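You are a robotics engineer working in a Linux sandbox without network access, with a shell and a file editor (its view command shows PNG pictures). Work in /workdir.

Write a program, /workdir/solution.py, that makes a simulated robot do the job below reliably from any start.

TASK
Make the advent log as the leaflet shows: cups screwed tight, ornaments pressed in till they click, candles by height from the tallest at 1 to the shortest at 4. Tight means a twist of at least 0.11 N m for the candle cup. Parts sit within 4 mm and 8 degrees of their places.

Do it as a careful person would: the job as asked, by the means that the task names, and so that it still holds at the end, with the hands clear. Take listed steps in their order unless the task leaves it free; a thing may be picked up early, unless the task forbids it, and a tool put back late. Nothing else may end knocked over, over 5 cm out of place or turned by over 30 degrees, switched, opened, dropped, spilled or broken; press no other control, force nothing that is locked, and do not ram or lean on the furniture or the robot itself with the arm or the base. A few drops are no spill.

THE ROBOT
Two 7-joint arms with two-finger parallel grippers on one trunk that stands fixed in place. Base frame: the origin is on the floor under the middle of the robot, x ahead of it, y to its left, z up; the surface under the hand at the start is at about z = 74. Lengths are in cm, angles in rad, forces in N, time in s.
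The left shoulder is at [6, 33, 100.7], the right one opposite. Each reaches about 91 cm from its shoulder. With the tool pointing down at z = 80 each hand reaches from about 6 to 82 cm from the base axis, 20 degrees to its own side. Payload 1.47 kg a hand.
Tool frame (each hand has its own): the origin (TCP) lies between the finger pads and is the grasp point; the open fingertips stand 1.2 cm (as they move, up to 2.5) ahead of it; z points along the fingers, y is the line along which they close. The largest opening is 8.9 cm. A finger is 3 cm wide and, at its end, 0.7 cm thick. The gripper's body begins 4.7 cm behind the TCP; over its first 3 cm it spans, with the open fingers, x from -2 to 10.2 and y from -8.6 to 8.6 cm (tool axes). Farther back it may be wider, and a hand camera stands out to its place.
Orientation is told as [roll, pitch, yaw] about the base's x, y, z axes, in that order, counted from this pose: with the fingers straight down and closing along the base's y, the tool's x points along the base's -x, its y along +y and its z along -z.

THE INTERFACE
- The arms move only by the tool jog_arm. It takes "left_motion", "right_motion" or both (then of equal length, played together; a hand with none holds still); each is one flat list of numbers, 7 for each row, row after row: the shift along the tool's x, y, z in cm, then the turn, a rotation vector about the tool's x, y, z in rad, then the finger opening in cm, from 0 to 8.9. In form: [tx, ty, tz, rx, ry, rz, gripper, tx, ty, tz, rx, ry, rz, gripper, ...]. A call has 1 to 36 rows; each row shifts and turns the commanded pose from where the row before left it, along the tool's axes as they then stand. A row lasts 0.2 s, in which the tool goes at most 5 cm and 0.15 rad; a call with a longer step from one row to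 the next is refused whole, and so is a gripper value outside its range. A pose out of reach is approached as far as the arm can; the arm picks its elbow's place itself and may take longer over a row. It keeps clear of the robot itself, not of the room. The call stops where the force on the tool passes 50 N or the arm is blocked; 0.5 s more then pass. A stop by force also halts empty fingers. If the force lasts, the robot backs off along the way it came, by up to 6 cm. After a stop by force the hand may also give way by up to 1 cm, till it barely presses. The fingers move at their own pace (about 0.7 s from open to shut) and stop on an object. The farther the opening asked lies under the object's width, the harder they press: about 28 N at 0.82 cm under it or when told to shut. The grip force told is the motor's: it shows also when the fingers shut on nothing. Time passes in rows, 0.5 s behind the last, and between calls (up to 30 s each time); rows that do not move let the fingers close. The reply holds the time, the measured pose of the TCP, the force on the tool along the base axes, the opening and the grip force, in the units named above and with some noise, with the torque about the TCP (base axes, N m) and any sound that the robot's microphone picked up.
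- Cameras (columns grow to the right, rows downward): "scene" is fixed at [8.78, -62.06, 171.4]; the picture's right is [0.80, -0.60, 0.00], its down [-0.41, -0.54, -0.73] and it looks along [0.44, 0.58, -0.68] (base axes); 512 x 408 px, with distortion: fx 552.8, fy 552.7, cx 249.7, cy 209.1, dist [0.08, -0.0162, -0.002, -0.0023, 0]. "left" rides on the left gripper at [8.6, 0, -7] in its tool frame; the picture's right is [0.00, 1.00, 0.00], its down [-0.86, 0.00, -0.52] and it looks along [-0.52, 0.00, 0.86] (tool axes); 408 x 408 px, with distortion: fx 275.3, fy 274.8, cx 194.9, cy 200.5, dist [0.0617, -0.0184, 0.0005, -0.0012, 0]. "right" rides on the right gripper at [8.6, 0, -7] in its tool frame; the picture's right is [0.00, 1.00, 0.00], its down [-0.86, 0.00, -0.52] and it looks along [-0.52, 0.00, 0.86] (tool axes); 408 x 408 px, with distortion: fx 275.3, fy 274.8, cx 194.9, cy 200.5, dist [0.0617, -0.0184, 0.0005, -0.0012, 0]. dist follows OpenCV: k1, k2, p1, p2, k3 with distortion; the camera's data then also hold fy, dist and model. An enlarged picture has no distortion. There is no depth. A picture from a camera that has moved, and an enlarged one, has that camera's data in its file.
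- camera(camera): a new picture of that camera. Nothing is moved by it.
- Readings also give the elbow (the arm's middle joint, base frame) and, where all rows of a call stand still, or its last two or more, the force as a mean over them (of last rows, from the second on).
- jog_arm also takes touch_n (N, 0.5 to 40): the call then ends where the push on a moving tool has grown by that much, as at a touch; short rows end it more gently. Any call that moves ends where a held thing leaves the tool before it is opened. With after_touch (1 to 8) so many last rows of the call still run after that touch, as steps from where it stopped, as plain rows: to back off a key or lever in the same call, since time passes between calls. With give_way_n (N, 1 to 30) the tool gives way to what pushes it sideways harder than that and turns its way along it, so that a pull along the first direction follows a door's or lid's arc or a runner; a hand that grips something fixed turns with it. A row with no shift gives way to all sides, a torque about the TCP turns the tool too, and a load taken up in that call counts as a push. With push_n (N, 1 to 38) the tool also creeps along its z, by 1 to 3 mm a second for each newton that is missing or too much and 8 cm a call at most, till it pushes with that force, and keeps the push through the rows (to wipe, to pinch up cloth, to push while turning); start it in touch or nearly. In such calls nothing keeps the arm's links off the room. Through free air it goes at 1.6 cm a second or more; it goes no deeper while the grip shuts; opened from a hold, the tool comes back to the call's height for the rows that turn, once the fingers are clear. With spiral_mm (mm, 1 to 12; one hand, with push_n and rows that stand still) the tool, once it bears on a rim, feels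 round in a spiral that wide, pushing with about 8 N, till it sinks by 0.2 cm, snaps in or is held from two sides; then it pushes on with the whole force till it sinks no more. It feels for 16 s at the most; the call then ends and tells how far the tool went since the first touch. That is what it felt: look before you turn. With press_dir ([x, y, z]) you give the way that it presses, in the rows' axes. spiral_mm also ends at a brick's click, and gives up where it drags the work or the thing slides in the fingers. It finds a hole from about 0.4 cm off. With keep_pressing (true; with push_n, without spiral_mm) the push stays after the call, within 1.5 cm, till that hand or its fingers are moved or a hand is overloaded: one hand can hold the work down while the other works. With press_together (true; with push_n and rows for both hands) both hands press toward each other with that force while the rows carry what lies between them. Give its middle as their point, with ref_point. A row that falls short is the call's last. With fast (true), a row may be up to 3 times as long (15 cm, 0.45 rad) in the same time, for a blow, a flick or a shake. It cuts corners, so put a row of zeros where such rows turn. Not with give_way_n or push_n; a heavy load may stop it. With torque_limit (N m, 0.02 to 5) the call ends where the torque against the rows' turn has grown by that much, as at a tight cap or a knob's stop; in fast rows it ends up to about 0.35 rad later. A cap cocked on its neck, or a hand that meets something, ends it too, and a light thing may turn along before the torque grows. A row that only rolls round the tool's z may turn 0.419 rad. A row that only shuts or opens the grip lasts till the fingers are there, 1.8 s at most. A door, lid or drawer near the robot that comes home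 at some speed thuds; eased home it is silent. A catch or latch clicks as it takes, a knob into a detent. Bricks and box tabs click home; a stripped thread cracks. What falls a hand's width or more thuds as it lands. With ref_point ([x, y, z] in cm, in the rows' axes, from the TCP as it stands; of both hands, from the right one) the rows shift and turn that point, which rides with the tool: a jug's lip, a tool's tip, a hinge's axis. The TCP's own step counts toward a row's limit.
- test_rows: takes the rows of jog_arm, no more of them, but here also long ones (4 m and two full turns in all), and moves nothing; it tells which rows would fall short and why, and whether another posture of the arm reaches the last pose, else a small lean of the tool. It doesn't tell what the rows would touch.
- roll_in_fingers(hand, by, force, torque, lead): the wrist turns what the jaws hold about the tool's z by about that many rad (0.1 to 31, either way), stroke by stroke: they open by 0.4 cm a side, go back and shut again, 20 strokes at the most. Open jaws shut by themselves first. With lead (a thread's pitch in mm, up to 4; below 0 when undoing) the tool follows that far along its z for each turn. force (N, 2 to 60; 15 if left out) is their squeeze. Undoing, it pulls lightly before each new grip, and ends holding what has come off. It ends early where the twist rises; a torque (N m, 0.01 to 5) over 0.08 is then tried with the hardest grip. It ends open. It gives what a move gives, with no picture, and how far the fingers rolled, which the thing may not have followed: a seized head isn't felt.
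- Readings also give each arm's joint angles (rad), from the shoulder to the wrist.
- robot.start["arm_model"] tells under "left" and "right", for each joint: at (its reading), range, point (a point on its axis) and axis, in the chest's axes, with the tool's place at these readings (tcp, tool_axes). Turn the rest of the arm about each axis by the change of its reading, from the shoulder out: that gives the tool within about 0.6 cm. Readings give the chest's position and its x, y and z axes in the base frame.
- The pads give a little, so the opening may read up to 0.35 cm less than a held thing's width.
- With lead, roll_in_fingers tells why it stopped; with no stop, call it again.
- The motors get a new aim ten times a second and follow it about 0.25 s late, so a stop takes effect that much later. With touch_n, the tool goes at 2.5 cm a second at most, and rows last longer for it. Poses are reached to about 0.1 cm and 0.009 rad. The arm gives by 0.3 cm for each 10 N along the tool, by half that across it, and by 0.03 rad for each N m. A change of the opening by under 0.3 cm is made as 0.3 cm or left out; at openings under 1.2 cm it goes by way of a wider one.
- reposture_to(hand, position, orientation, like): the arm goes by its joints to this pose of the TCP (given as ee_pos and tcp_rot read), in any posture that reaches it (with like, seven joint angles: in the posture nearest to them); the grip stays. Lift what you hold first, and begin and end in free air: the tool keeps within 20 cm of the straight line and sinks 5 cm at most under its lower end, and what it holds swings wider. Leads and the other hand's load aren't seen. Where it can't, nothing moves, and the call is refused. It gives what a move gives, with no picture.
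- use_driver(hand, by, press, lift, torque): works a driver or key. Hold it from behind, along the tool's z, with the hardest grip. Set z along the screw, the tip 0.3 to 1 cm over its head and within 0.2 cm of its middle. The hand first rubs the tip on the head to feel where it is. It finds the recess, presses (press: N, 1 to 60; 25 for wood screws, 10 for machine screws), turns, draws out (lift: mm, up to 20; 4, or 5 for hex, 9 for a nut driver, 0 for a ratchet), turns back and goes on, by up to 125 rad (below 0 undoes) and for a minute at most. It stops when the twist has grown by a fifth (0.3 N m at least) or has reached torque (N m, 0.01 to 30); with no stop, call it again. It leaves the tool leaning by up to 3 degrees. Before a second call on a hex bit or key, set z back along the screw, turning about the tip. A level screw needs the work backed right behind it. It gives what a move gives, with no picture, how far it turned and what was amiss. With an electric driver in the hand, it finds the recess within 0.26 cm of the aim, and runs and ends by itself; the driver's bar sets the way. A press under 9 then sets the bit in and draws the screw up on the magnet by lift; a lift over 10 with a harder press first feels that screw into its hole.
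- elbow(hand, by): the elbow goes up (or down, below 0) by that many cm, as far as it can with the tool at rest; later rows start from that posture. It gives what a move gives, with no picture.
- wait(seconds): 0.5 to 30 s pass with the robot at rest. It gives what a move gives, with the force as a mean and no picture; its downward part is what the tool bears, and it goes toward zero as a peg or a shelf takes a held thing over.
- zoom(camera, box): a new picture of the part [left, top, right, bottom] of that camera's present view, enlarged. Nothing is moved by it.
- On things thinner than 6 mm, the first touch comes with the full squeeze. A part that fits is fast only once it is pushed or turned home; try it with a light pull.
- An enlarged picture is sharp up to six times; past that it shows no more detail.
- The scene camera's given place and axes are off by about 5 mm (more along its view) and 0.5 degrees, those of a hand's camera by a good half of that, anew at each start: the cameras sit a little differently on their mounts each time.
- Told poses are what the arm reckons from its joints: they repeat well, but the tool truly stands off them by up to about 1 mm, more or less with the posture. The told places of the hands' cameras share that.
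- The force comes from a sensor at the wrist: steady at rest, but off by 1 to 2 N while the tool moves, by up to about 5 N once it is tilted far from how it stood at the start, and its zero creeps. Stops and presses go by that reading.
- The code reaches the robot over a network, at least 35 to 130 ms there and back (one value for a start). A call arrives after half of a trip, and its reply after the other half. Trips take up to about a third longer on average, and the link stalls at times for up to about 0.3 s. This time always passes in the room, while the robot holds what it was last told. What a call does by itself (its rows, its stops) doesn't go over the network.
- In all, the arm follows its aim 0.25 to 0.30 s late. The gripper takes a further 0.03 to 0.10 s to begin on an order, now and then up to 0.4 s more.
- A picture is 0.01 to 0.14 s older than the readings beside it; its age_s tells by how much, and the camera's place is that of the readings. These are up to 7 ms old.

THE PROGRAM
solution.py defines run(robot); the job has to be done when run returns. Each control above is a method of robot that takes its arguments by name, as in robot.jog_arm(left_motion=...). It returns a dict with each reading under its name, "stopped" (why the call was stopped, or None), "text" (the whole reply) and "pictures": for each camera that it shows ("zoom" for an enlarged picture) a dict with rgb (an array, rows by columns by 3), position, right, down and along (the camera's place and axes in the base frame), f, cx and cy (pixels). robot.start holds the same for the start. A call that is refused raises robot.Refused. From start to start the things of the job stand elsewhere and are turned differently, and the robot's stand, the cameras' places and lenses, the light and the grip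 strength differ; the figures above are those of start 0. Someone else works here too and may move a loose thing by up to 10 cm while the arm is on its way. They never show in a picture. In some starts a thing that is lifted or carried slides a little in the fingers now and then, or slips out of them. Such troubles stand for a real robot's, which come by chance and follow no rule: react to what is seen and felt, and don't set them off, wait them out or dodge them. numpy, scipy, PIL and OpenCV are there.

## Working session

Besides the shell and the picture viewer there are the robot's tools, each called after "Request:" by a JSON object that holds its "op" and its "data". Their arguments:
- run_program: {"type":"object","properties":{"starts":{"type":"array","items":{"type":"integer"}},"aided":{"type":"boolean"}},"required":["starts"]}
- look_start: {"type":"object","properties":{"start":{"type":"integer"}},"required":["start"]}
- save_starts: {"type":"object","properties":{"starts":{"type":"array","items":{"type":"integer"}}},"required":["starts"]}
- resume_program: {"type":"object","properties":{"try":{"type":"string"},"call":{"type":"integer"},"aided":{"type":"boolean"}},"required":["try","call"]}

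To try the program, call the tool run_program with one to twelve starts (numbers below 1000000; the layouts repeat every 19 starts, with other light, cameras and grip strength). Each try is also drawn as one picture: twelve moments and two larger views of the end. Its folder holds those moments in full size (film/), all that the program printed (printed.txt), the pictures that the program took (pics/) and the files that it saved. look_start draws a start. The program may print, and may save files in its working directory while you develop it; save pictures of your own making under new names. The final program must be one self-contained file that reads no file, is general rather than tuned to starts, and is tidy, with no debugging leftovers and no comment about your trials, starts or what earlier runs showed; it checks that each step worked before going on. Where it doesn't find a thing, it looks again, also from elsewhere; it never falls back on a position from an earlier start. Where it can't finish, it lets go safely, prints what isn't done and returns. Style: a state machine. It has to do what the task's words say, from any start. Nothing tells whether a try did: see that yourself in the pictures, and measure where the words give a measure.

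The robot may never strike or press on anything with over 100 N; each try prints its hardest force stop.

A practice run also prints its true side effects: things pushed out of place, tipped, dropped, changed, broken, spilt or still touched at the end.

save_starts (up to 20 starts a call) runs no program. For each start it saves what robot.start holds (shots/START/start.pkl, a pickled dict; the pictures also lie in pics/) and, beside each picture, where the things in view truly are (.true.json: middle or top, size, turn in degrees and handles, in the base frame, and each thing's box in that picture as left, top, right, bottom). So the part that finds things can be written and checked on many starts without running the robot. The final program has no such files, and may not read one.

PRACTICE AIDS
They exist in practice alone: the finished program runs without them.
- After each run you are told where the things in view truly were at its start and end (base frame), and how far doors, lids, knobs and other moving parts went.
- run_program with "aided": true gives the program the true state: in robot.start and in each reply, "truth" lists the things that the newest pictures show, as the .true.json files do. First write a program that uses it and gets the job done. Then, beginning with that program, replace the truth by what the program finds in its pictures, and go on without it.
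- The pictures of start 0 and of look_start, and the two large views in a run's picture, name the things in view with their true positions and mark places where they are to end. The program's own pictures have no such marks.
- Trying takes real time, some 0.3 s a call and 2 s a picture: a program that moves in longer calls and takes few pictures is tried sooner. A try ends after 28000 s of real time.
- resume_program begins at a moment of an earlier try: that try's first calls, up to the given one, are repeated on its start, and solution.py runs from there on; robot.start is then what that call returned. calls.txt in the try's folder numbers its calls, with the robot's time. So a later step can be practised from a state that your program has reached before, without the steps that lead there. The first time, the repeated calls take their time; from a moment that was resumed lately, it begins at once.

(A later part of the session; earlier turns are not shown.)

```bash
cd /workdir && cat src/a_head.py src/b_parts.py src/c_view.py
```

```text
"""Builds the advent log that the leaflet shows, with two arms and their hand cameras.

The job is a state machine (class Job, at the end). Lengths are in cm, angles in rad, forces in N.
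"""
import functools
import itertools
import math
from dataclasses import dataclass, field, replace

import cv2
import numpy as np
from scipy.ndimage import uniform_filter
from scipy.optimize import least_squares
from scipy.sparse.csgraph import dijkstra
from scipy.spatial.distance import cdist
from scipy.spatial.transform import Rotation

cv2.setNumThreads(1)

HANDS = ('left', 'right')
SIDE = {'left': 1, 'right': -1}
UP = np.array([0.0, 0.0, 1.0])

TABLE = 74.0
WORK_AREA = np.array([[28.0, -56.0], [90.0, 56.0]])
BOARD_SIZE = np.array([18.0, 20.0, 1.6])
SHEET_WIDTH, SHEET_LENGTH, SHEET_LEAN, STAND_DEPTH = 42.0, 29.7, math.radians(27), 19.3

# The log's own frame lies in its top face; x points to the hole between the numbers 1 and 2.
LOG_RADIUS, LOG_HEIGHT, STUD_HEIGHT, PEG_LENGTH = 10.8, 4.5, 0.8, 1.1
LOG_TOP = TABLE + LOG_HEIGHT
CUP_FLOOR, CUP_RIM, THREAD_LENGTH, THREAD_LEAD = 1.2, 2.8, 0.3, 0.1
STUDS = [(4.7, 4.7), (4.7, -4.7), (-4.7, -4.7), (-4.7, 4.7)]
HOLES = {'cone': [(7.78, 0.0), (-7.78, 0.0)], 'toadstool': [(0.0, 7.78), (0.0, -7.78)], 'star': [(0.0, 0.0)]}
DIGITS = [
    [(3.16, 7.49), (5.05, 7.49), (4.59, 7.93)],
    [(4.59, -7.02), (4.97, -7.2), (5.08, -7.59), (4.95, -7.95), (4.53, -8.06), (4.17, -7.88), (3.16, -7.02),
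     (3.16, -8.16)],
    [(-4.77, -7.02), (-5.03, -7.38), (-5.03, -7.8), (-4.74, -8.11), (-4.35, -8.11), (-4.09, -7.9), (-4.02, -7.54),
     (-3.91, -7.9), (-3.6, -8.06), (-3.29, -7.88), (-3.16, -7.46), (-3.34, -7.1)],
    [(-5.05, 7.25), (-3.19, 7.25), (-4.51, 8.19), (-4.51, 6.87)],
]


# ---------------------------------------------------------------- geometry

def unit(v):
    return v / np.maximum(np.linalg.norm(v, axis=-1, keepdims=True), 1e-9)


def turn(rotvec):
    return Rotation.from_rotvec(rotvec).as_matrix()


def rotvec_of(matrix):
    return Rotation.from_matrix(matrix).as_rotvec()


def angle_between(a, b):
    return np.arccos(np.clip(np.sum(a * b, axis=-1), -1, 1))


def leaning(tilt, heading, spin=0.0):
    """Axes whose z leans by tilt from the vertical toward heading."""
    return Rotation.from_euler('ZYZ', [heading, tilt, spin]).as_matrix()


def grid(*axes):
    return np.stack(np.meshgrid(*axes, indexing='ij'), -1).reshape(-1, len(axes))


def span(half, step):
    return np.arange(-round(half / step), round(half / step) + 1) * step


def ramp(x, zero, one):
    return np.clip((x - zero) / (one - zero), 0, 1)


@dataclass
class Pose:
    p: np.ndarray
    R: np.ndarray

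    def __matmul__(self, other):
        return Pose(self.p + self.R @ other.p, self.R @ other.R)

    def __call__(self, points):
        return np.asarray(points, float) @ self.R.T + self.p

    @property
    def axis(self):
        return self.R[:, 2]

    def inverse(self):
        return Pose(-self.R.T @ self.p, self.R.T)

    def shifted(self, by):
        return Pose(self.p + by, self.R)

    def turned(self, rotvec, about):
        R = turn(rotvec)
        return Pose(about + R @ (self.p - about), R @ self.R)


def flat(x, y, z, yaw=0.0):
    return Pose(np.array([x, y, z], float), turn(UP * yaw))


def yaw_of(pose):
    return math.atan2(pose.R[1, 0], pose.R[0, 0])


@dataclass
class Solid:
    """A box (three half sizes) or a cylinder along z (radius, half length)."""
    pose: Pose
    half: tuple

    def distance(self, points):
        local = (points - self.pose.p) @ self.pose.R
        if len(self.half) == 2:
            local = np.stack([np.hypot(local[..., 0], local[..., 1]), local[..., 2]], -1)
        out = np.abs(local) - self.half
        return np.linalg.norm(np.maximum(out, 0), axis=-1) + np.minimum(out.max(-1), 0)

    def moved(self, pose):
        return Solid(pose @ self.pose, self.half)


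def rod(z0, z1, radius):
    return Solid(flat(0, 0, (z0 + z1) / 2), (radius, (z1 - z0) / 2))


def lathe(*profile):
    """Corners of a round body from (height, radius) pairs."""
    a = np.linspace(0, 2 * np.pi, 24, endpoint=False)
    return np.vstack([np.c_[r * np.cos(a), r * np.sin(a), np.full(24, z)] for z, r in profile])


# ---------------------------------------------------------------- the parts

@dataclass(eq=False)
class Kind:
    """A part's shape. Its z runs from its foot to its head."""
    name: str
    colour: str
    pieces: list        # (colour, corners of a convex piece)
    solids: list        # what the hand has to keep clear of
    body: float         # height of the middle of what shows its colour
    lying: float        # tilt at which it rests on its side
    loose: float = 1.0  # how deep its peg goes into the log before it has to be pressed

    @property
    def family(self):
        return self.name.split()[-1]

    @property
    def corners(self):
        return np.vstack([corners for _, corners in self.pieces])

    @property
    def length(self):
        return self.corners[:, 2].max()


def star_points(middle, outer, inner, thickness):
    for k in range(5):
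        a = (k + np.array([0, -0.5, 0, 0.5])) * 2 * np.pi / 5
        r = np.array([0, inner, outer, inner])
        yield 'brass', np.vstack([np.c_[r * np.sin(a), np.full(4, y), middle + r * np.cos(a)]
                                  for y in (-thickness / 2, thickness / 2)])


def candle(name, height):
    return Kind(name + ' candle', 'red', [('red', lathe((0, 0.98), (height - 0.7, 0.98), (height, 0.28)))],
                [rod(0, height - 0.2, 1.0)], height / 2, math.pi / 2)


PEG = ('peg', lathe((0, 0.2), (0.12, 0.28), (PEG_LENGTH, 0.28)))
CUP = Kind('cup', 'brass',
           [('brass', lathe((0, 1.33), (0.8, 1.33))), ('brass', lathe((0.8, 1.19), (2.4, 1.2))),
            ('brass', lathe((2.4, 1.2), (2.74, 1.46), (2.8, 1.46)))],
           [rod(0, 2.4, 1.35), rod(2.4, 2.8, 1.5)], 1.4, math.radians(86))
CONE = Kind('cone', 'brown',
            [PEG, ('brown', lathe((1.15, 0.75), (1.6, 1.3), (2.3, 1.41), (3.2, 1.32), (4.4, 0.96), (5.47, 0.28)))],
            [rod(0, 1.1, 0.3), rod(1.1, 4.0, 1.45), rod(4.0, 5.5, 1.0)], 3.0, math.radians(105))
TOADSTOOL = Kind('toadstool', 'red',
                 [PEG, ('pale', lathe((1.1, 0.77), (1.6, 0.8), (3.05, 0.58))),
                  ('red', lathe((3.05, 1.63), (3.4, 1.6), (3.95, 1.37), (4.45, 0.88), (4.7, 0.25)))],
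                 [rod(0, 1.1, 0.3), rod(1.1, 3.0, 0.8), rod(3.0, 4.0, 1.65), rod(4.0, 4.7, 1.2)], 3.7,
                 math.radians(99), 0.55)
STAR = Kind('star', 'brass',
            [PEG, ('brass', lathe((1.1, 0.77), (2.25, 0.77), (2.6, 0.28))), ('brass', lathe((2.6, 0.27), (7.5, 0.27))),
             *star_points(8.33, 2.56, 1.17, 0.78)],
            [rod(0, 7.5, 0.3), rod(1.1, 2.4, 0.8), Solid(Pose(8.33 * UP, turn([np.pi / 2, 0, 0])), (2.5, 0.4))],
            8.33, math.radians(93))
CANDLES = [candle('tallest', 12.5), candle('tall', 10.0), candle('short', 7.5), candle('shortest', 5.0)]
KIT = [CUP] * 4 + [CONE] * 2 + [TOADSTOOL] * 2 + [STAR] + CANDLES


@dataclass(eq=False)
class Part:
    kind: Kind
    pose: Pose
    views: list = field(default_factory=list)

    @property
    def middle(self):
        return self.pose(UP * self.kind.body)

    @property
    def tilt(self):
        return angle_between(self.pose.axis, UP)

    @property
    def solids(self):
        return [solid.moved(self.pose) for solid in self.kind.solids]

    @property
    def frame(self):
        """Its pose; for a round part, spun so that y is level."""
        if self.kind is STAR:
            return self.pose
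        return Pose(self.pose.p, leaning(self.tilt, math.atan2(self.pose.axis[1], self.pose.axis[0])))


# ---------------------------------------------------------------- pictures

@dataclass(eq=False)
class Camera:
    """What is learnt about one camera: its colour cast and how it sits on its mount."""
    white: np.ndarray = None
    mount: Pose = field(default_factory=lambda: flat(0, 0, 0))

    def balance(self, pictures):
        """Takes the table, the greyest large surface, as white."""
        pixels = np.vstack([rgb[::4, ::4].reshape(-1, 3) for rgb in pictures]).astype(np.float32)
        grey = (np.ptp(pixels, axis=1) < 0.3 * pixels.max(1)) & (pixels.min(1) > 70)
        table = np.median(pixels[grey], 0)
        self.white = table / table.mean()


def colour_maps(rgb, white, blur):
    """How much each pixel looks like each material, from 0 to 1."""
    r, g, b = cv2.split(cv2.GaussianBlur(rgb.astype(np.float32), (0, 0), blur) / white)
    yellow, orange = (g - b) / (r + 8), (r - g) / (r + 8)
    glint = ramp(yellow - 1.6 * orange, -0.02, 0.04) * ramp(yellow, 0.13, 0.19) * ramp(r, 25, 45)
    brass = np.maximum(ramp(yellow, 0.29, 0.37), glint)
    red = ramp(orange, 0.38, 0.52) * ramp(yellow, 0.25, 0.15)
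    brown = ramp(r - 150 * orange, 110, 85) * ramp(orange, 0.1, 0.18) * ramp(orange - yellow, 0.015, 0.06) * (1 - red)
    wood = ramp(yellow, 0.11, 0.17) * ramp(r, 60, 90) * (1 - brass) * (1 - brown)
    pale = ramp(r - b, 6, 16) * ramp(yellow, 0.17, 0.11) * ramp(r, 95, 125) * ramp(orange, 0.2, 0.12)
    black = ramp(r, 65, 45) * ramp(orange, 0.17, 0.09)
    return {'brass': brass, 'red': red, 'brown': brown, 'wood': wood, 'pale': pale, 'black': black}


class View:
    """An undistorted picture, with the place it was taken from."""

    def __init__(self, picture, camera, robot_balls):
        u, _, vt = np.linalg.svd(np.array([picture['right'], picture['down'], picture['along']]).T)
        self.told = Pose(np.array(picture['position'], float), u @ vt)
        self.camera = camera
        self.rgb = np.ascontiguousarray(picture['rgb'])
        self.size = np.array(self.rgb.shape[1::-1])
        self.f, self.centre = picture['f'], np.array([picture['cx'], picture['cy']])
        self.robot_balls = robot_balls
        self.evidence = {}

    @property
    def pose(self):
        return self.told @ self.camera.mount

    def project(self, points, pose=None):
        pose = pose or self.pose
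        local = (points - pose.p) @ pose.R
        return local[..., :2] / np.maximum(local[..., 2:], 0.5) * self.f + self.centre

    def scale(self, point):
        """Pixels for each cm at that point."""
        pose = self.pose
        return self.f / max((point - pose.p) @ pose.axis, 0.5)

    def shows(self, point, margin=0.0):
        uv, rim = self.project(point), margin * self.scale(point)
        return (point - self.pose.p) @ self.pose.axis > 3 and np.all((uv > -rim) & (uv < self.size + rim))

    def sample(self, image, uv, outside):
        """The image at a table of pixels."""
        return cv2.remap(image, np.clip(uv, -9, 9999).astype(np.float32), None, cv2.INTER_LINEAR, borderValue=outside)

    def on_plane(self, image, plane, half, step):
        """The image as it lies in the x-y plane of a pose, rows along y and columns along x."""
        pose = self.pose
        half = np.round(np.broadcast_to(half, 2) / step).astype(int)
        corner = plane([-half[0] * step, -half[1] * step, 0])
        lens = np.array([[self.f, 0, self.centre[0]], [0, self.f, self.centre[1]], [0, 0, 1]])
        matrix = lens @ pose.R.T @ np.c_[plane.R[:, :2] * step, corner - pose.p]
        out = cv2.warpPerspective(image, matrix, tuple(2 * half + 1), flags=cv2.INTER_LINEAR | cv2.WARP_INVERSE_MAP)
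        x, y = np.arange(2 * half[0] + 1), np.arange(2 * half[1] + 1)[:, None]
        out[matrix[2, 0] * x + matrix[2, 1] * y + matrix[2, 2] < 1] = 0
        return out

    def paint(self, mask, corners, value=1, grow=0):
        hull = cv2.convexHull(np.clip(self.project(corners), -5000, 5000).astype(np.float32))
        hull = np.round(hull * 16).astype(np.int32)
        cv2.fillConvexPoly(mask, hull, value, shift=4)
        if grow:
            cv2.polylines(mask, [hull], True, value, 2 * grow, shift=4)

    def blank(self):
        return np.zeros(self.rgb.shape[:2], np.uint8)

    def robot_mask(self):
        """Where the robot may be in the picture."""
        mask, pose = self.blank(), self.pose
        for ball in self.robot_balls:
            if (ball[:3] - pose.p) @ pose.axis > ball[3] + 1:
                centre = self.project(ball[:3], pose)
                radius = (ball[3] + 0.3) * self.scale(ball[:3]) / (unit(ball[:3] - pose.p) @ pose.axis)
                if np.abs(centre).max() < 20000:
                    cv2.circle(mask, (int(centre[0]), int(centre[1])), int(radius), 1, -1)
        return mask

    def colours(self, blur=0.8):
        return colour_maps(self.rgb, self.camera.white, blur)
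```

```bash
cd /workdir && cat src/d_scene.py
```

```text
# ---------------------------------------------------------------- finding the log, the boards and the leaflet

MARK_STEP = 0.05
LOG_MARKS = [np.array([hole]) for holes in HOLES.values() for hole in holes] + [np.array(d) for d in DIGITS]


def draw_marks(marks, middle, half, step, yaw=0.0):
    """A picture of holes and digits as they lie on the log, round that middle."""
    n = round(half / step)
    image = np.zeros((2 * n + 1, 2 * n + 1), np.uint8)
    for mark in marks:
        points = np.round((((mark - middle) @ turn(UP * yaw)[:2, :2].T) / step + n) * 16).astype(np.int32)
        if len(mark) == 1:
            cv2.circle(image, points[0].tolist(), round(0.3 / step * 16), 255, -1, cv2.LINE_AA, 4)
        else:
            cv2.polylines(image, [points], False, 255, max(1, round(0.2 / step)), cv2.LINE_AA, 4)
    return cv2.GaussianBlur(image.astype(np.float32) / 255, (0, 0), 1.2)


def dark_marks(view, plane, half, step):
    """Small dark things on a bright ground, as they lie in that plane."""
    image = view.on_plane(view.rgb[..., 0].astype(np.float32), plane, half, step)
    n = round(0.5 / step) * 2 + 1
    ground = cv2.morphologyEx(image, cv2.MORPH_CLOSE, np.ones((n, n), np.uint8))
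    return ramp(1 - image / (ground + 1), 0.2, 0.7) * ramp(ground, 70, 110)


def area_plane(z):
    return flat(*WORK_AREA.mean(0), z), np.ptp(WORK_AREA, axis=0) / 2


def area_point(index, step):
    """x and y of a (row, column) in a picture of the work area."""
    return WORK_AREA[0] + np.array(index)[::-1] * step


def gather(views, images, z, step):
    """The mean of what the views show over the work area at height z."""
    plane, half = area_plane(z)
    total = sum(view.on_plane(image, plane, half, step) for view, image in zip(views, images))
    return total[..., :-1] / (total[..., -1:] + 0.5)


def peak(image):
    return np.unravel_index(np.argmax(image), image.shape)


def wood_and_bark(view):
    maps, seen = view.colours(), 1 - view.robot_mask().astype(np.float32)
    return np.dstack([maps['wood'], np.maximum(maps['brown'], maps['black']), np.ones_like(seen)]) * seen[..., None]


def find_log(views):
    """Rough poses that the log may have: a wooden disc in a ring of bark, turned as its holes and digits tell."""
    step = 0.5
    seen = gather(views, map(wood_and_bark, views), LOG_TOP, step)
    r = np.hypot(*np.meshgrid(span(12, step), span(12, step)))
    disc, ring = (r < LOG_RADIUS - 1).astype(np.float32), (abs(r - LOG_RADIUS + 0.2) < 0.4).astype(np.float32)
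    score = (cv2.filter2D(seen[..., 0], -1, disc / disc.sum(), borderType=cv2.BORDER_CONSTANT)
             + cv2.filter2D(seen[..., 1] - seen[..., 0], -1, ring / ring.sum(), borderType=cv2.BORDER_CONSTANT))
    plane, step, turns = flat(*area_point(peak(score), step), LOG_TOP), 0.1, np.radians(np.arange(0, 360, 3))
    inside = np.hypot(*np.meshgrid(span(11.8, step), span(11.8, step))) < LOG_RADIUS - 0.8
    marks = sorted((dark_marks(view, plane, 11.8, step) * inside for view in views if view.shows(plane.p, 5)),
                   key=np.sum)[-6:]
    if score.max() < 0.4 or not marks:
        return []
    seen = cv2.GaussianBlur(np.mean(marks, 0), (0, 0), 1.5)
    fits = np.array([cv2.matchTemplate(seen, draw_marks(LOG_MARKS, 0, 9.8, step, yaw), cv2.TM_CCOEFF_NORMED)
                     for yaw in turns])
    guesses = []
    for _ in range(6):
        k, row, column = peak(fits)
        guesses.append(flat(*(plane.p[:2] + np.array([column, row]) * step - 2.0), LOG_TOP, turns[k]))
        fits[np.cos(turns - turns[k]) > 0.95] = -1
    return guesses


def sight_marks(view, log, reach):
    """(place on the log, pixel) of each hole and digit seen within reach of where it should be."""
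    found = []
    for mark in LOG_MARKS:
        middle = (mark.min(0) + mark.max(0)) / 2
        plane, half = log @ flat(*middle, 0), 0.6 if len(mark) == 1 else 1.25
        if not view.shows(plane.p, -half):
            continue
        fit = cv2.matchTemplate(dark_marks(view, plane, half + reach, MARK_STEP),
                                draw_marks([mark], middle, half, MARK_STEP), cv2.TM_CCOEFF_NORMED)
        row, column = peak(fit)
        if fit[row, column] < 0.8 or not (0 < row < len(fit) - 1 and 0 < column < len(fit) - 1):
            continue
        shift = [k + (c - a) / (2 * (2 * b - a - c) + 1e-9) for k, (a, b, c) in
                 ((column, fit[row, column - 1:column + 2]), (row, fit[row - 1:row + 2, column]))]
        found.append((np.append(middle, 0), view.project(plane([*(np.array(shift) * MARK_STEP - reach), 0]))))
    return found


def fit_log(views, log, off=1.2, play=0.0):
    """The log's exact pose, off the given one by that much at most, and how many sightings agree.

    With play, the cameras' mounts are fitted too, as ones that may be off by that much."""
    def unpack(x):
        for camera, mount, change in zip(cameras, mounts, x[3:].reshape(-1, 6)):
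            camera.mount = mount @ Pose(change[:3], turn(change[3:]))
        return flat(x[0], x[1], LOG_TOP, x[2])

    def misses(x):
        pose = unpack(x)
        return np.vstack([(view.project(pose(places)) - pixels) / (view.scale(log.p) * 0.03 + 0.2)
                          for view, places, pixels in sightings])

    cameras = list(dict.fromkeys(view.camera for view in views if play))
    mounts = [camera.mount for camera in cameras]
    x = np.r_[log.p[:2], yaw_of(log), np.zeros(6 * len(cameras))]
    start, doubt = x.copy(), np.r_[off / 3, off / 3, off / 30, np.tile([play] * 3 + [play / 60] * 3, len(cameras))]
    for reach in (off, 0.4):
        sightings = [(view, *map(np.array, zip(*found))) for view in views if (found := sight_marks(view, log, reach))]
        if not sightings:
            return log, 0
        x = least_squares(lambda x: np.r_[misses(x).ravel(), (x - start) / doubt], x, x_scale=doubt, loss='soft_l1').x
        log = unpack(x)
    return log, int(np.sum(np.linalg.norm(misses(x), axis=1) < 4))


def find_shape(seen, step, weight, half, yaws):
    """Where a flat shape fits best in a picture of the work area: (score, x, y, yaw).

    weight(x, y) is positive where the shape should show and negative where it should not."""
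    def kernel(yaw, x, y):
        c, s = math.cos(yaw), math.sin(yaw)
        k = weight(c * x + s * y, c * y - s * x)
        return (k / np.abs(k).sum()).astype(np.float32)

    coarse, (x, y) = cv2.blur(seen, (3, 3))[::3, ::3].copy(), np.meshgrid(*[span(half, 3 * step)] * 2)
    fits = np.array([cv2.filter2D(coarse, -1, kernel(yaw, x, y), borderType=cv2.BORDER_CONSTANT) for yaw in yaws])
    k, *index = peak(fits)
    x, y = np.meshgrid(*[span(half, step)] * 2)
    patch = cv2.getRectSubPix(cv2.copyMakeBorder(seen, *[len(x)] * 4, cv2.BORDER_CONSTANT), (len(x) + 8,) * 2,
                              (3 * int(index[1]) + len(x), 3 * int(index[0]) + len(x)))
    yaws = yaws[k] + np.radians(span(3, 0.5))
    fits = np.array([cv2.matchTemplate(patch, kernel(yaw, x, y), cv2.TM_CCORR) for yaw in yaws])
    k, *shift = peak(fits)
    return fits.max(), *area_point(3 * np.array(index) + shift - 4, step), yaws[k]


def log_corners(log):
    return log(lathe((-LOG_HEIGHT, LOG_RADIUS + 0.2), (0, LOG_RADIUS + 0.2)))


def surface_evidence(view, log):
    """For board and for paper: +1 where it shows, -1 where the ground shows, 0 where something hides it."""
    maps, hidden = view.colours(), view.robot_mask()
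    view.paint(hidden, log_corners(log))
    seen = (1 - hidden) * np.clip(1 - maps['brass'] - maps['red'] - maps['black'], 0, 1)
    bright = ramp(view.rgb[..., 0] / np.float32(np.median(view.rgb[::4, ::4, 0]) + 1), 0.65, 0.85)
    return np.dstack([2 * maps['wood'] * bright - 1, 2 * maps['pale'] - 1, np.ones_like(seen)]) * seen[..., None]


def find_furniture(views, log):
    """The boards and the leaflet's stand, each as a pose on the table."""
    def board_weight(x, y):
        out = np.maximum(abs(x) - BOARD_SIZE[0] / 2, abs(y) - BOARD_SIZE[1] / 2)
        return np.clip(-out / 0.2, -1, 1) * ramp(abs(out), 2.0, 1.0)

    def sheet_weight(x, y):
        out = np.maximum(-x, abs(y) - SHEET_WIDTH / 2)
        return np.clip(-out / 0.2, -1, 1) * ramp(out, 3.0, 2.0) * (abs(x) < 1.3)

    step, boards = 0.15, []
    evidence = [surface_evidence(view, log) for view in views]
    wood = gather(views, evidence, TABLE + BOARD_SIZE[2], step)[..., 0].copy()
    for _ in range(2):
        score, x, y, yaw = find_shape(wood, step, board_weight, 16, np.radians(np.arange(0, 180, 4)))
        if score > 0.25:
            boards.append(flat(x, y, TABLE, yaw))
            corners = boards[-1](np.array([[-1, -1, 0], [1, -1, 0], [1, 1, 0], [-1, 1, 0]]) * BOARD_SIZE / 2)
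            cv2.fillConvexPoly(wood, np.round((corners[:, :2] - WORK_AREA[0]) / step).astype(np.int32), -1)
    paper = gather(views, evidence, TABLE, step)[..., 1].copy()
    score, x, y, yaw = find_shape(paper, step, sheet_weight, 25, np.radians(span(12, 2)))
    return boards, flat(x, y, TABLE, yaw) if score > 0.15 else None


def stand_solids(leaflet, half_width):
    sheet = leaflet @ Pose(np.zeros(3), turn([0, SHEET_LEAN, 0])) @ flat(1.5, 0, SHEET_LENGTH / 2)
    return [Solid(sheet, (1.9, half_width, SHEET_LENGTH / 2)),
            Solid(leaflet @ flat(STAND_DEPTH / 2, 0, 0), (STAND_DEPTH / 2, half_width, 0.3))]


NEXT_WORKPLACE = Solid(flat(75, -81, TABLE), (22, 20, 23))


@dataclass(eq=False)
class Slot:
    """A place on the log and the state of the work there."""
    name: str
    kind: Kind
    seat: Pose
    part: Part = None
    fast: bool = False
    full_pushes: int = 0

    @property
    def done(self):
        return self.part and (self.fast or self.kind in CANDLES)


def leaflet_slots():
    """All slots, in the order of the leaflet's steps."""
    slots = [Slot(f'cup {k + 1}', CUP, flat(*stud, 0)) for k, stud in enumerate(STUDS)]
    slots += [Slot(kind.name, kind, flat(*hole, -PEG_LENGTH, np.pi / 2))
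              for kind in (CONE, TOADSTOOL, STAR) for hole in HOLES[kind.name]]
    return slots + [Slot(kind.name, kind, flat(*stud, CUP_FLOOR)) for kind, stud in zip(CANDLES, STUDS)]


@dataclass
class Scene:
    """Where everything was last seen."""
    log: Pose = None
    boards: list = field(default_factory=list)
    leaflet: Pose = None
    parts: list = field(default_factory=list)
    slots: list = field(default_factory=leaflet_slots)

    @property
    def board_solids(self):
        return [Solid(board.shifted(UP * BOARD_SIZE[2] / 2), BOARD_SIZE / 2) for board in self.boards]

    @property
    def leaflet_solids(self):
        return stand_solids(self.leaflet, SHEET_WIDTH / 2 + 0.5) if self.leaflet else []

    @property
    def platforms(self):
        return [rod(-LOG_HEIGHT, 0, LOG_RADIUS).moved(self.log), *self.board_solids] if self.log else []

    def solids(self, without=None):
        parts = [solid for part in self.parts if part is not without for solid in part.solids]
        return self.platforms + self.leaflet_solids + parts + [NEXT_WORKPLACE]

    def seat(self, slot):
        return self.log @ slot.seat

    @property
    def loose_parts(self):
        return [part for part in self.parts if all(slot.part is not part for slot in self.slots)]

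    @property
    def missing(self):
        kinds = list(KIT)
        for part in self.parts:
            kinds.remove(part.kind)
        return kinds

    def fits(self, slot, pose):
        """Whether a part in that pose sits in the slot."""
        seat = self.seat(slot)
        askew = slot.kind is STAR and abs(math.sin(yaw_of(pose) - yaw_of(seat))) > math.sin(math.radians(5))
        near = np.linalg.norm((pose.p - seat.p)[:2]) < 0.7 and abs(pose.p[2] - seat.p[2]) < 0.8
        return near and angle_between(pose.axis, UP) < 0.12 and not askew

    def take_in(self, part):
        """Notes a part that sits in its slot."""
        for slot in self.slots:
            if slot.kind is part.kind and not slot.part and self.fits(slot, part.pose):
                slot.part = part

    def resting(self, kind, pose, depth):
        """Where a part comes to rest that is let go in that pose, sunk in by that depth."""
        if pose.axis[2] < 0.97:
            return pose
        rise = {'cup': THREAD_LENGTH, 'candle': CUP_FLOOR}.get(kind.family, -kind.loose) if depth else 0.0
        return flat(*pose.p[:2], self.floor_under(pose.p) + rise, yaw_of(pose))

    def move_log(self, log):
        """What stands on the log goes with it."""
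        for part in self.parts:
            if self.floor_under(part.pose.p, -1.0) == LOG_TOP:
                part.pose = log @ self.log.inverse() @ part.pose
        self.log = log

    def floor_under(self, point, margin=0.0):
        """The height of the table, a board or the log at that place, or within the margin of it."""
        x, y = point[:2]
        tops = [solid.pose.p[2] + solid.half[-1] for solid in self.platforms
                if solid.distance(np.array([x, y, solid.pose.p[2]])) < margin]
        return max(tops, default=TABLE)
```

```bash
cd /workdir && cat src/e_find.py
```

```text
# ---------------------------------------------------------------- finding the parts

COLOURS = ('brass', 'red', 'brown', 'pale', 'peg')
VOXEL = 0.5


def read_colours(view, scene, point=None, held=False):
    """Stores for each colour where the view shows it (228), shows none of it (28) or cannot tell (128).

    In a view of the part at one point the other parts are known, so their colours count as ground."""
    def closed(image, cm):
        size = int(cm * scale / 2) * 2 + 3
        return cv2.morphologyEx(image, cv2.MORPH_CLOSE, cv2.getStructuringElement(cv2.MORPH_ELLIPSE, (size, size)))

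    pose, known = view.pose, point is not None
    if point is None:
        point = pose.p + pose.axis * (pose.p[2] - TABLE) / max(-pose.axis[2], 0.5)
    scale = view.scale(point)
    maps, robot = view.colours(max(0.8, 0.035 * scale)), view.robot_mask()
    dark_sides, log_face, view.log_mask = view.blank(), view.blank(), view.blank()
    for board in scene.board_solids:
        view.paint(dark_sides, board.pose(grid(*[(-h, h) for h in board.half + 0.1])))
        view.paint(dark_sides, board.pose(grid(*[(-h, h) for h in board.half[:2] - 0.25], [board.half[2]])), 0)
    view.paint(view.log_mask, log_corners(scene.log))
    view.paint(log_face, scene.log(lathe((0, LOG_RADIUS - 0.9))))
    dark_sides = (dark_sides | view.log_mask) > log_face
    brass, red, brown = maps['brass'], closed(maps['red'], 0.5), closed(maps['brown'] * ~dark_sides, 0.5)
    ground = np.clip(1 - brass - red - brown, 0, 1)
    if not held:
        ground, brown = ground * (1 - robot), brown * (1 - robot)
    bright = ground * np.clip(1 - maps['black'] - np.where(dark_sides, closed(maps['brown'], 0.5), maps['brown']), 0, 1)
    ground = bright if held else ground
    light = cv2.GaussianBlur(view.rgb[..., 0].astype(np.float32), (0, 0), 1.0)
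    peg = np.where(log_face, ramp(light / (closed(light, 0.9) + 1), 0.85, 0.7), maps['wood'])
    layers = (brass - ground - known * red, red - ground - known * brass,
              brown - bright * (1 - maps['pale']) - known * np.maximum(brass, red),
              bright * (2 * maps['pale'] + maps['wood'] - 1), bright * (2 * peg - 1))
    view.evidence = {colour: (100 * np.clip(layer, -1, 1) + 128.5).astype(np.uint8)
                     for colour, layer in zip(COLOURS, layers)}
    return view


def visible_pieces(kind, pose, scene):
    """The part's pieces in the room, less what is sunk in a hole; scene is None for a part in the air."""
    sunk = scene.floor_under(pose.p, 0.3) - pose.p[2] if scene and pose.axis[2] > 0.95 else 0.0
    sunk = sunk if sunk < 1.6 else 0.0
    return [(colour, pose(np.maximum(corners, [-9, -9, sunk]))) for colour, corners in kind.pieces
            if corners[:, 2].max() > sunk + 0.3]


def outline(view, pieces):
    """For each piece: its colour, and points of the part's outline with their outward normals in the picture."""
    hulls, spacing, eye = [], max(0.25 * view.scale(pieces[0][1][0]), 3), view.pose
    for colour, corners in pieces:
        uv = view.project(corners, eye)
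        order = cv2.convexHull(uv.astype(np.float32), returnPoints=False)[:, 0]
        order = np.append(order, order[0])
        edges = np.diff(uv[order], axis=0)
        hulls.append((colour, corners[order], uv[order], unit(edges[:, ::-1] * [1, -1]), np.hypot(*edges.T) + 1e-9))
    for k, (colour, corners, uv, normals, lengths) in enumerate(hulls):
        ends = np.cumsum(lengths)
        along = np.arange(spacing / 2, ends[-1], spacing)
        edge = np.searchsorted(ends, along)
        back = ((ends[edge] - along) / lengths[edge])[:, None]
        pixels = uv[edge] * back + uv[edge + 1] * (1 - back)
        free = np.ones(len(edge), bool)
        for _, _, other, walls, _ in hulls[:k] + hulls[k + 1:]:
            free &= (pixels @ walls.T - np.sum(other[:-1] * walls, 1)).max(1, initial=-1) > 0.1
        if free.any():
            yield colour, (corners[edge] * back + corners[edge + 1] * (1 - back))[free], normals[edge[free]]


def hidden_by(platforms, points, eye):
    """Which points lie behind the top of a board or of the log."""
    hidden = np.zeros(len(points), bool)
    for solid in platforms:
        below = solid.pose.p[2] + solid.half[-1] - points[:, 2]
        if below.max() > 0.01:
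            crossing = points + (eye - points) * (below / (eye[2] - points[:, 2]))[:, None]
            hidden |= (below > 0.01) & (solid.distance(crossing) < 0.15)
    return hidden


def edge_misses(view, pieces, reach, platforms):
    """Outline points, the direction in space in which each is measured, its miss in cm and its weight."""
    eye, scale = view.pose, view.scale(pieces[0][1][0])
    step = max(reach * scale / 8, 0.6)
    steps = np.arange(-11, 12) * step
    edges = list(outline(view, pieces))
    if not edges:
        return np.zeros((0, 8))
    profiles = np.vstack([view.sample(view.evidence[colour], view.project(points, eye)[:, None]
                                      + steps[:, None] * normals[:, None], 128) for colour, points, normals in edges])
    points, normals = (np.vstack([edge[k] for edge in edges]) for k in (1, 2))
    sums = np.cumsum(profiles - 128.0, 1) / 300
    inside, outside = sums[:, 3:-3] - sums[:, :-6], sums[:, 6:] - sums[:, 3:-3]
    contrast, each = inside - outside, np.arange(len(points))
    best = np.argmax(contrast[:, 1:-1] - 0.03 * abs(np.arange(-7, 8)), 1) + 1
    a, b, c = (contrast[each, best + k] for k in (-1, 0, 1))
    miss = (best - 7.5 + np.clip((c - a) / (2 * np.maximum(2 * b - a - c, 0.05)), -1, 1)) * step
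    weight = np.clip(np.minimum(inside[each, best], -outside[each, best]), 0, 1) * ~hidden_by(platforms, points, eye.p)
    ways = np.c_[normals, -np.sum(normals * (view.project(points, eye) - view.centre), 1) / view.f] @ eye.R.T
    return np.c_[points, ways, miss * ((points - eye.p) @ eye.axis) / view.f, weight / (0.03 + 1 / scale) ** 2]


FREE, UPRIGHT = np.array([20, 20, 20, 40, 40, 40.0]), np.array([20, 20, 1e9, 1e9, 1e9, 40])


def fit_part(kind, pose, views, scene, stiffness=FREE, reaches=(0.7, 0.7, 0.5, 0.4, 0.3, 0.2, 0.2), trust=0.0):
    """Moves the pose till the part's outline lies on the colour edges of all views; trust holds it back."""
    platforms, first = scene.platforms if scene else [], pose
    for reach in reaches:
        pieces = visible_pieces(kind, pose, scene)
        rows = np.vstack([edge_misses(view, pieces, reach, platforms) for view in views])
        middle, corners = pose(UP * kind.body), np.vstack([corners for _, corners in pieces])
        lowest = corners[corners[:, 2].argmin()]
        if scene and abs(gap := scene.floor_under(middle) + 0.03 - lowest[2]) < 0.7:
            rows = np.vstack([rows, [*lowest, *UP, gap, 4000]])
        miss = rows[:, 6]
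        J = np.c_[rows[:, 3:6], np.cross(rows[:, :3] - middle, rows[:, 3:6])]
        x, pull = np.zeros(6), trust * np.r_[first(UP * kind.body) - middle, rotvec_of(first.R @ pose.R.T)]
        for softness in (1.0, 0.4, 0.25):
            weight = rows[:, 7] / (1 + ((miss - J @ x) / (softness * reach)) ** 2)
            x = np.linalg.solve(J.T @ (J * weight[:, None]) + np.diag(stiffness + trust), J.T @ (weight * miss) + pull)
        pose = pose.turned(x[3:], middle).shifted(x[:3])
    return pose


def support(views, kind, pose, scene):
    """Over all views, in cm2: the part's area that shows its colours less what shows none; the area that tells."""
    middle, pieces = pose(UP * kind.body), visible_pieces(kind, pose, scene)
    total = np.zeros(2)
    for view in views:
        labels, eye = view.blank(), view.pose
        for colour, corners in pieces if (eye.p - middle) @ pose.axis > 0 else pieces[::-1]:
            view.paint(labels, corners, COLOURS.index(colour) + 1)
        x, y, w, h = cv2.boundingRect(labels)
        window = np.s_[y:y + h, x:x + w]
        for colour, share in ((kind.colour, 1.0), ('pale', 0.4)):
            seen = (view.evidence[colour][window] - 128.0) * (labels[window] == COLOURS.index(colour) + 1) / 100
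            if middle[2] < LOG_TOP:
                seen = np.maximum(seen, view.log_mask[window] - 1.0)
            total += np.array([seen.sum(), np.abs(seen).sum()]) * share / view.scale(middle) ** 2
    return total


def convincing(seen, area=1.5, share=0.55):
    agrees, tells = seen
    return agrees > max(share * tells, area)


def plausibility(kind, pose, scene):
    """1 for a part that rests on something, less for one that floats or is sunk into something."""
    corners = np.vstack([corners for _, corners in visible_pieces(kind, pose, scene)])
    gap = min(corners[:, 2].min() - TABLE, *(solid.distance(corners).min() for solid in scene.platforms))
    return 1 / (1 + max(abs(gap) - 0.35, 0))


def fit_lying(kind, pose, views, scene):
    """Fits a part in any pose; gives its support, weighed by how plausible the pose is, and the pose."""
    pose = fit_part(kind, pose, views, scene)
    return support(views, kind, pose, scene) * [plausibility(kind, pose, scene), 1], pose


def fit_standing(kind, pose, views, scene):
    """The same for each way in which the part could stand upright there, on something or in a hole."""
    middle = pose(UP * kind.body)
    floors = {scene.floor_under(middle, margin) for margin in (-0.5, 1.0)}
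    depths = {'cup': [0], 'candle': [0, CUP_FLOOR]}.get(kind.family, [PEG_LENGTH, kind.loose])
    for floor, depth in itertools.product(floors, depths):
        foot = floor + depth if kind in CANDLES and floor == LOG_TOP else floor - depth
        if foot >= TABLE and abs(foot + kind.body - middle[2]) < 1.8:
            fitted = fit_part(kind, flat(*middle[:2], foot, yaw_of(pose)), views, scene, UPRIGHT)
            yield support(views, kind, fitted, scene) * [1.08 if depth else 1.04, 1], fitted


def fit_held(kind, pose, views, tool):
    """Fits a part in the fingers, where it may have turned between the pads or slid; gives its support and pose."""
    pivot, across, normal = tool(UP * 1.5), tool.R[:, 0], tool.R[:, 1]
    guesses = [pose.turned(normal * swing, pivot) for swing in (0.25, -0.25, 0.5, -0.5)]
    guesses += [pose.turned(across * roll, pivot) for roll in (0.3, -0.3)]
    guesses += [pose.shifted(-UP * slide) for slide in (0.7, -0.7, 1.4)]
    fits = []
    for guess in [pose, *guesses]:
        fitted = fit_part(kind, guess, views, None, trust=1200)
        fits.append((support(views, kind, fitted, None) * [1 if guess is pose else 0.95, 1], fitted))
    return max(fits, key=lambda fit: fit[0][0])


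def resting_turns(kind):
    """Ways in which the part may stand, lie or lean."""
    degrees = {'cup': (40, 86, 135, 180), 'cone': (45, 78, 105, 140), 'toadstool': (35, 70, 99, 127, 157, 180),
               'star': (55, 78, 93), 'candle': (75, 90)}[kind.family]
    spins = np.radians((0, 45, 90, 135)) if kind is STAR else (0,)
    count = 24 if kind.family in ('star', 'candle') else 12
    headings = np.linspace(0, 2 * np.pi, count, endpoint=False)
    turns = [leaning(0, heading) for heading in (headings[:count // 2] if kind is STAR else [0])]
    turns += [leaning(math.radians(tilt), heading, spin) for tilt in degrees for spin in spins
              for heading in (headings if tilt < 180 else [0])]
    return np.array(turns)


def inner_points(kind):
    """Points that fill the part's coloured body, from its middle."""
    points = grid(span(2.5, VOXEL), span(2.5, VOXEL), np.arange(VOXEL / 2, kind.length, VOXEL))
    inside = np.min([solid.distance(points) for solid in kind.solids], 0) < -0.15
    lowest = min(corners[:, 2].min() for colour, corners in kind.pieces if colour == kind.colour)
    return points[inside & (points[:, 2] > lowest)] - UP * kind.body


class Votes:
    """For each small cube over the table, how well the views agree that it has a part's colour."""

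    def __init__(self, views, scene):
        self.origin = np.append(WORK_AREA[0], TABLE + VOXEL / 2)
        heights = self.origin[2] + np.arange(36) * VOXEL
        agree = tell = 0
        for view in views:
            high = np.dstack([view.evidence[colour] for colour in COLOURS[:3]]).astype(np.int16) - 128
            low = np.where(view.log_mask[..., None], np.maximum(high, 0), high)
            seen = np.array([view.on_plane(low if z < LOG_TOP else high, *area_plane(z), VOXEL) for z in heights])
            agree, tell = agree + seen, tell + np.abs(seen)
        self.volume = ((3 * agree - tell) / (2 * tell + np.float32(200))).transpose(3, 2, 1, 0)
        lumps = uniform_filter(np.maximum(self.volume, 0), (0, 3, 3, 3))
        self.seeds = np.argwhere(lumps > 0.25)
        self.strengths = lumps[tuple(self.seeds.T)]
        self.places = self.origin + self.seeds[:, 1:] * VOXEL
        for solid in scene.platforms + scene.leaflet_solids:
            self.clear(solid, 0.0)

    def clear(self, solid, margin):
        gone = solid.distance(self.places) < margin
        self.strengths[gone] = 0
        self.volume[tuple(self.seeds[gone].T)] = 0

    def best(self, colours):
        """The colour and place of the strongest lump of these colours, and its strength."""
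        strengths = self.strengths * np.isin(self.seeds[:, 0], [COLOURS.index(colour) for colour in colours])
        if not strengths.any():
            return None, None, 0
        k = strengths.argmax()
        return COLOURS[self.seeds[k, 0]], self.places[k], strengths[k]

    def climb(self, kind, seed):
        """The poses near the seed in which the part takes in most votes."""
        volume, turns = self.volume[COLOURS.index(kind.colour)], resting_turns(kind)
        filling = inner_points(kind)
        shapes = filling[::len(filling) // 70 | 1] @ turns.transpose(0, 2, 1) / VOXEL
        middles = np.tile((seed - self.origin) / VOXEL, (len(turns), 1))
        for _ in range(14):
            moves = np.concatenate([np.tile(np.vstack([[0, 0, 0], np.eye(3), -np.eye(3)]), (len(turns), 1, 1)),
                                    turns[:, None, :, 2] * [[2], [-2]]], 1)
            index = np.round((middles[:, None] + moves)[:, :, None] + shapes[:, None]).astype(int)
            inside = np.clip(index, 0, np.array(volume.shape) - 1)
            votes = np.where(index[..., 2] < 0, -0.5, volume[inside[..., 0], inside[..., 1], inside[..., 2]]).sum(2)
            if not votes.argmax(1).any():
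                break
            middles += moves[np.arange(len(turns)), votes.argmax(1)]
        return [Pose(self.origin + middles[k] * VOXEL - turns[k][:, 2] * kind.body, turns[k])
                for k in np.argsort(-votes.max(1))[:5 if kind is STAR else 1]]


def best_pose(kind, guesses, views, scene):
    """Fits the part from each guess, then from the other resting turns that look best; (support, pose)."""
    def best():
        return max(fits, key=lambda fit: fit[0][0])

    def merit(pose):
        return -support(views, kind, pose, scene)[0] * plausibility(kind, pose, scene)

    fits = [fit_lying(kind, pose, views, scene) for pose in guesses]
    if kind.family not in ('star', 'candle'):
        middle = best()[1](UP * kind.body)
        others = sorted((Pose(middle - R[:, 2] * kind.body, R) for R in resting_turns(kind)), key=merit)
        others = sorted((fit_part(kind, pose, views, scene, FREE, (1.0, 0.7)) for pose in others[:10]), key=merit)
        fits += [fit_lying(kind, pose, views, scene) for pose in others[:2]]
    pose = best()[1]
    if kind is CUP or (kind.family in ('cone', 'candle') and abs(pose.axis[2]) < 0.8):
        fits.append(fit_lying(kind, pose.turned(pose.R[:, 0] * np.pi, pose(UP * kind.body)), views, scene))
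    fits += fit_standing(kind, pose, views, scene)
    return best()


def explain_away(part, views, hides=True):
    """Takes a part's own pixels out of the views, so that they count for no other, nor against one that it hides."""
    for view in views:
        mask = view.blank()
        for _, corners in part.kind.pieces:
            view.paint(mask, part.pose(corners), grow=1)
        for colour, image in view.evidence.items():
            image[(mask > 0) & np.where(image < 128, hides, colour in (part.kind.colour, 'brown'))] = 128


def may_hide(other, part, eye):
    points = part.pose(np.outer(np.linspace(0, part.kind.length, 5), UP))
    lines = points + unit(eye - points) * np.arange(0, 25, 0.7)[:, None, None]
    return min(solid.distance(lines).min() for solid in other.solids) < 1.4


def find_parts(views, scene, wanted, known=()):
    """Looks for the wanted kinds of parts, besides the known parts, in views from several places."""
    for view in views:
        read_colours(view, scene)
    for part in known:
        explain_away(part, views)
    votes, wanted, found = Votes(views, scene), list(wanted), []
    for solid in [solid for part in known for solid in part.solids]:
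        votes.clear(solid, 0.5)
    for _ in range(80):
        colour, seed, strength = votes.best({kind.colour for kind in wanted})
        if strength < 0.25:
            break
        near = [view for view in views if view.shows(seed, 1.0)]
        if sum(view.sample(view.evidence[colour], view.project(seed)[None, None], 128) > 160 for view in near) >= 2:
            kinds = [kind for kind in dict.fromkeys(wanted) if kind.colour == colour]
            fits = [(*best_pose(kind, votes.climb(kind, seed), near, scene), kind) for kind in kinds]
            seen, pose, kind = max(fits, key=lambda fit: fit[0][0])
            if convincing(seen, 7.0):
                found.append(Part(kind, pose))
                wanted.remove(kind)
                explain_away(found[-1], views)
                for solid in found[-1].solids:
                    votes.clear(solid, 0.7)
        votes.clear(rod(-1, 1, 1).moved(flat(*seed)), 0.0)
    return found
```

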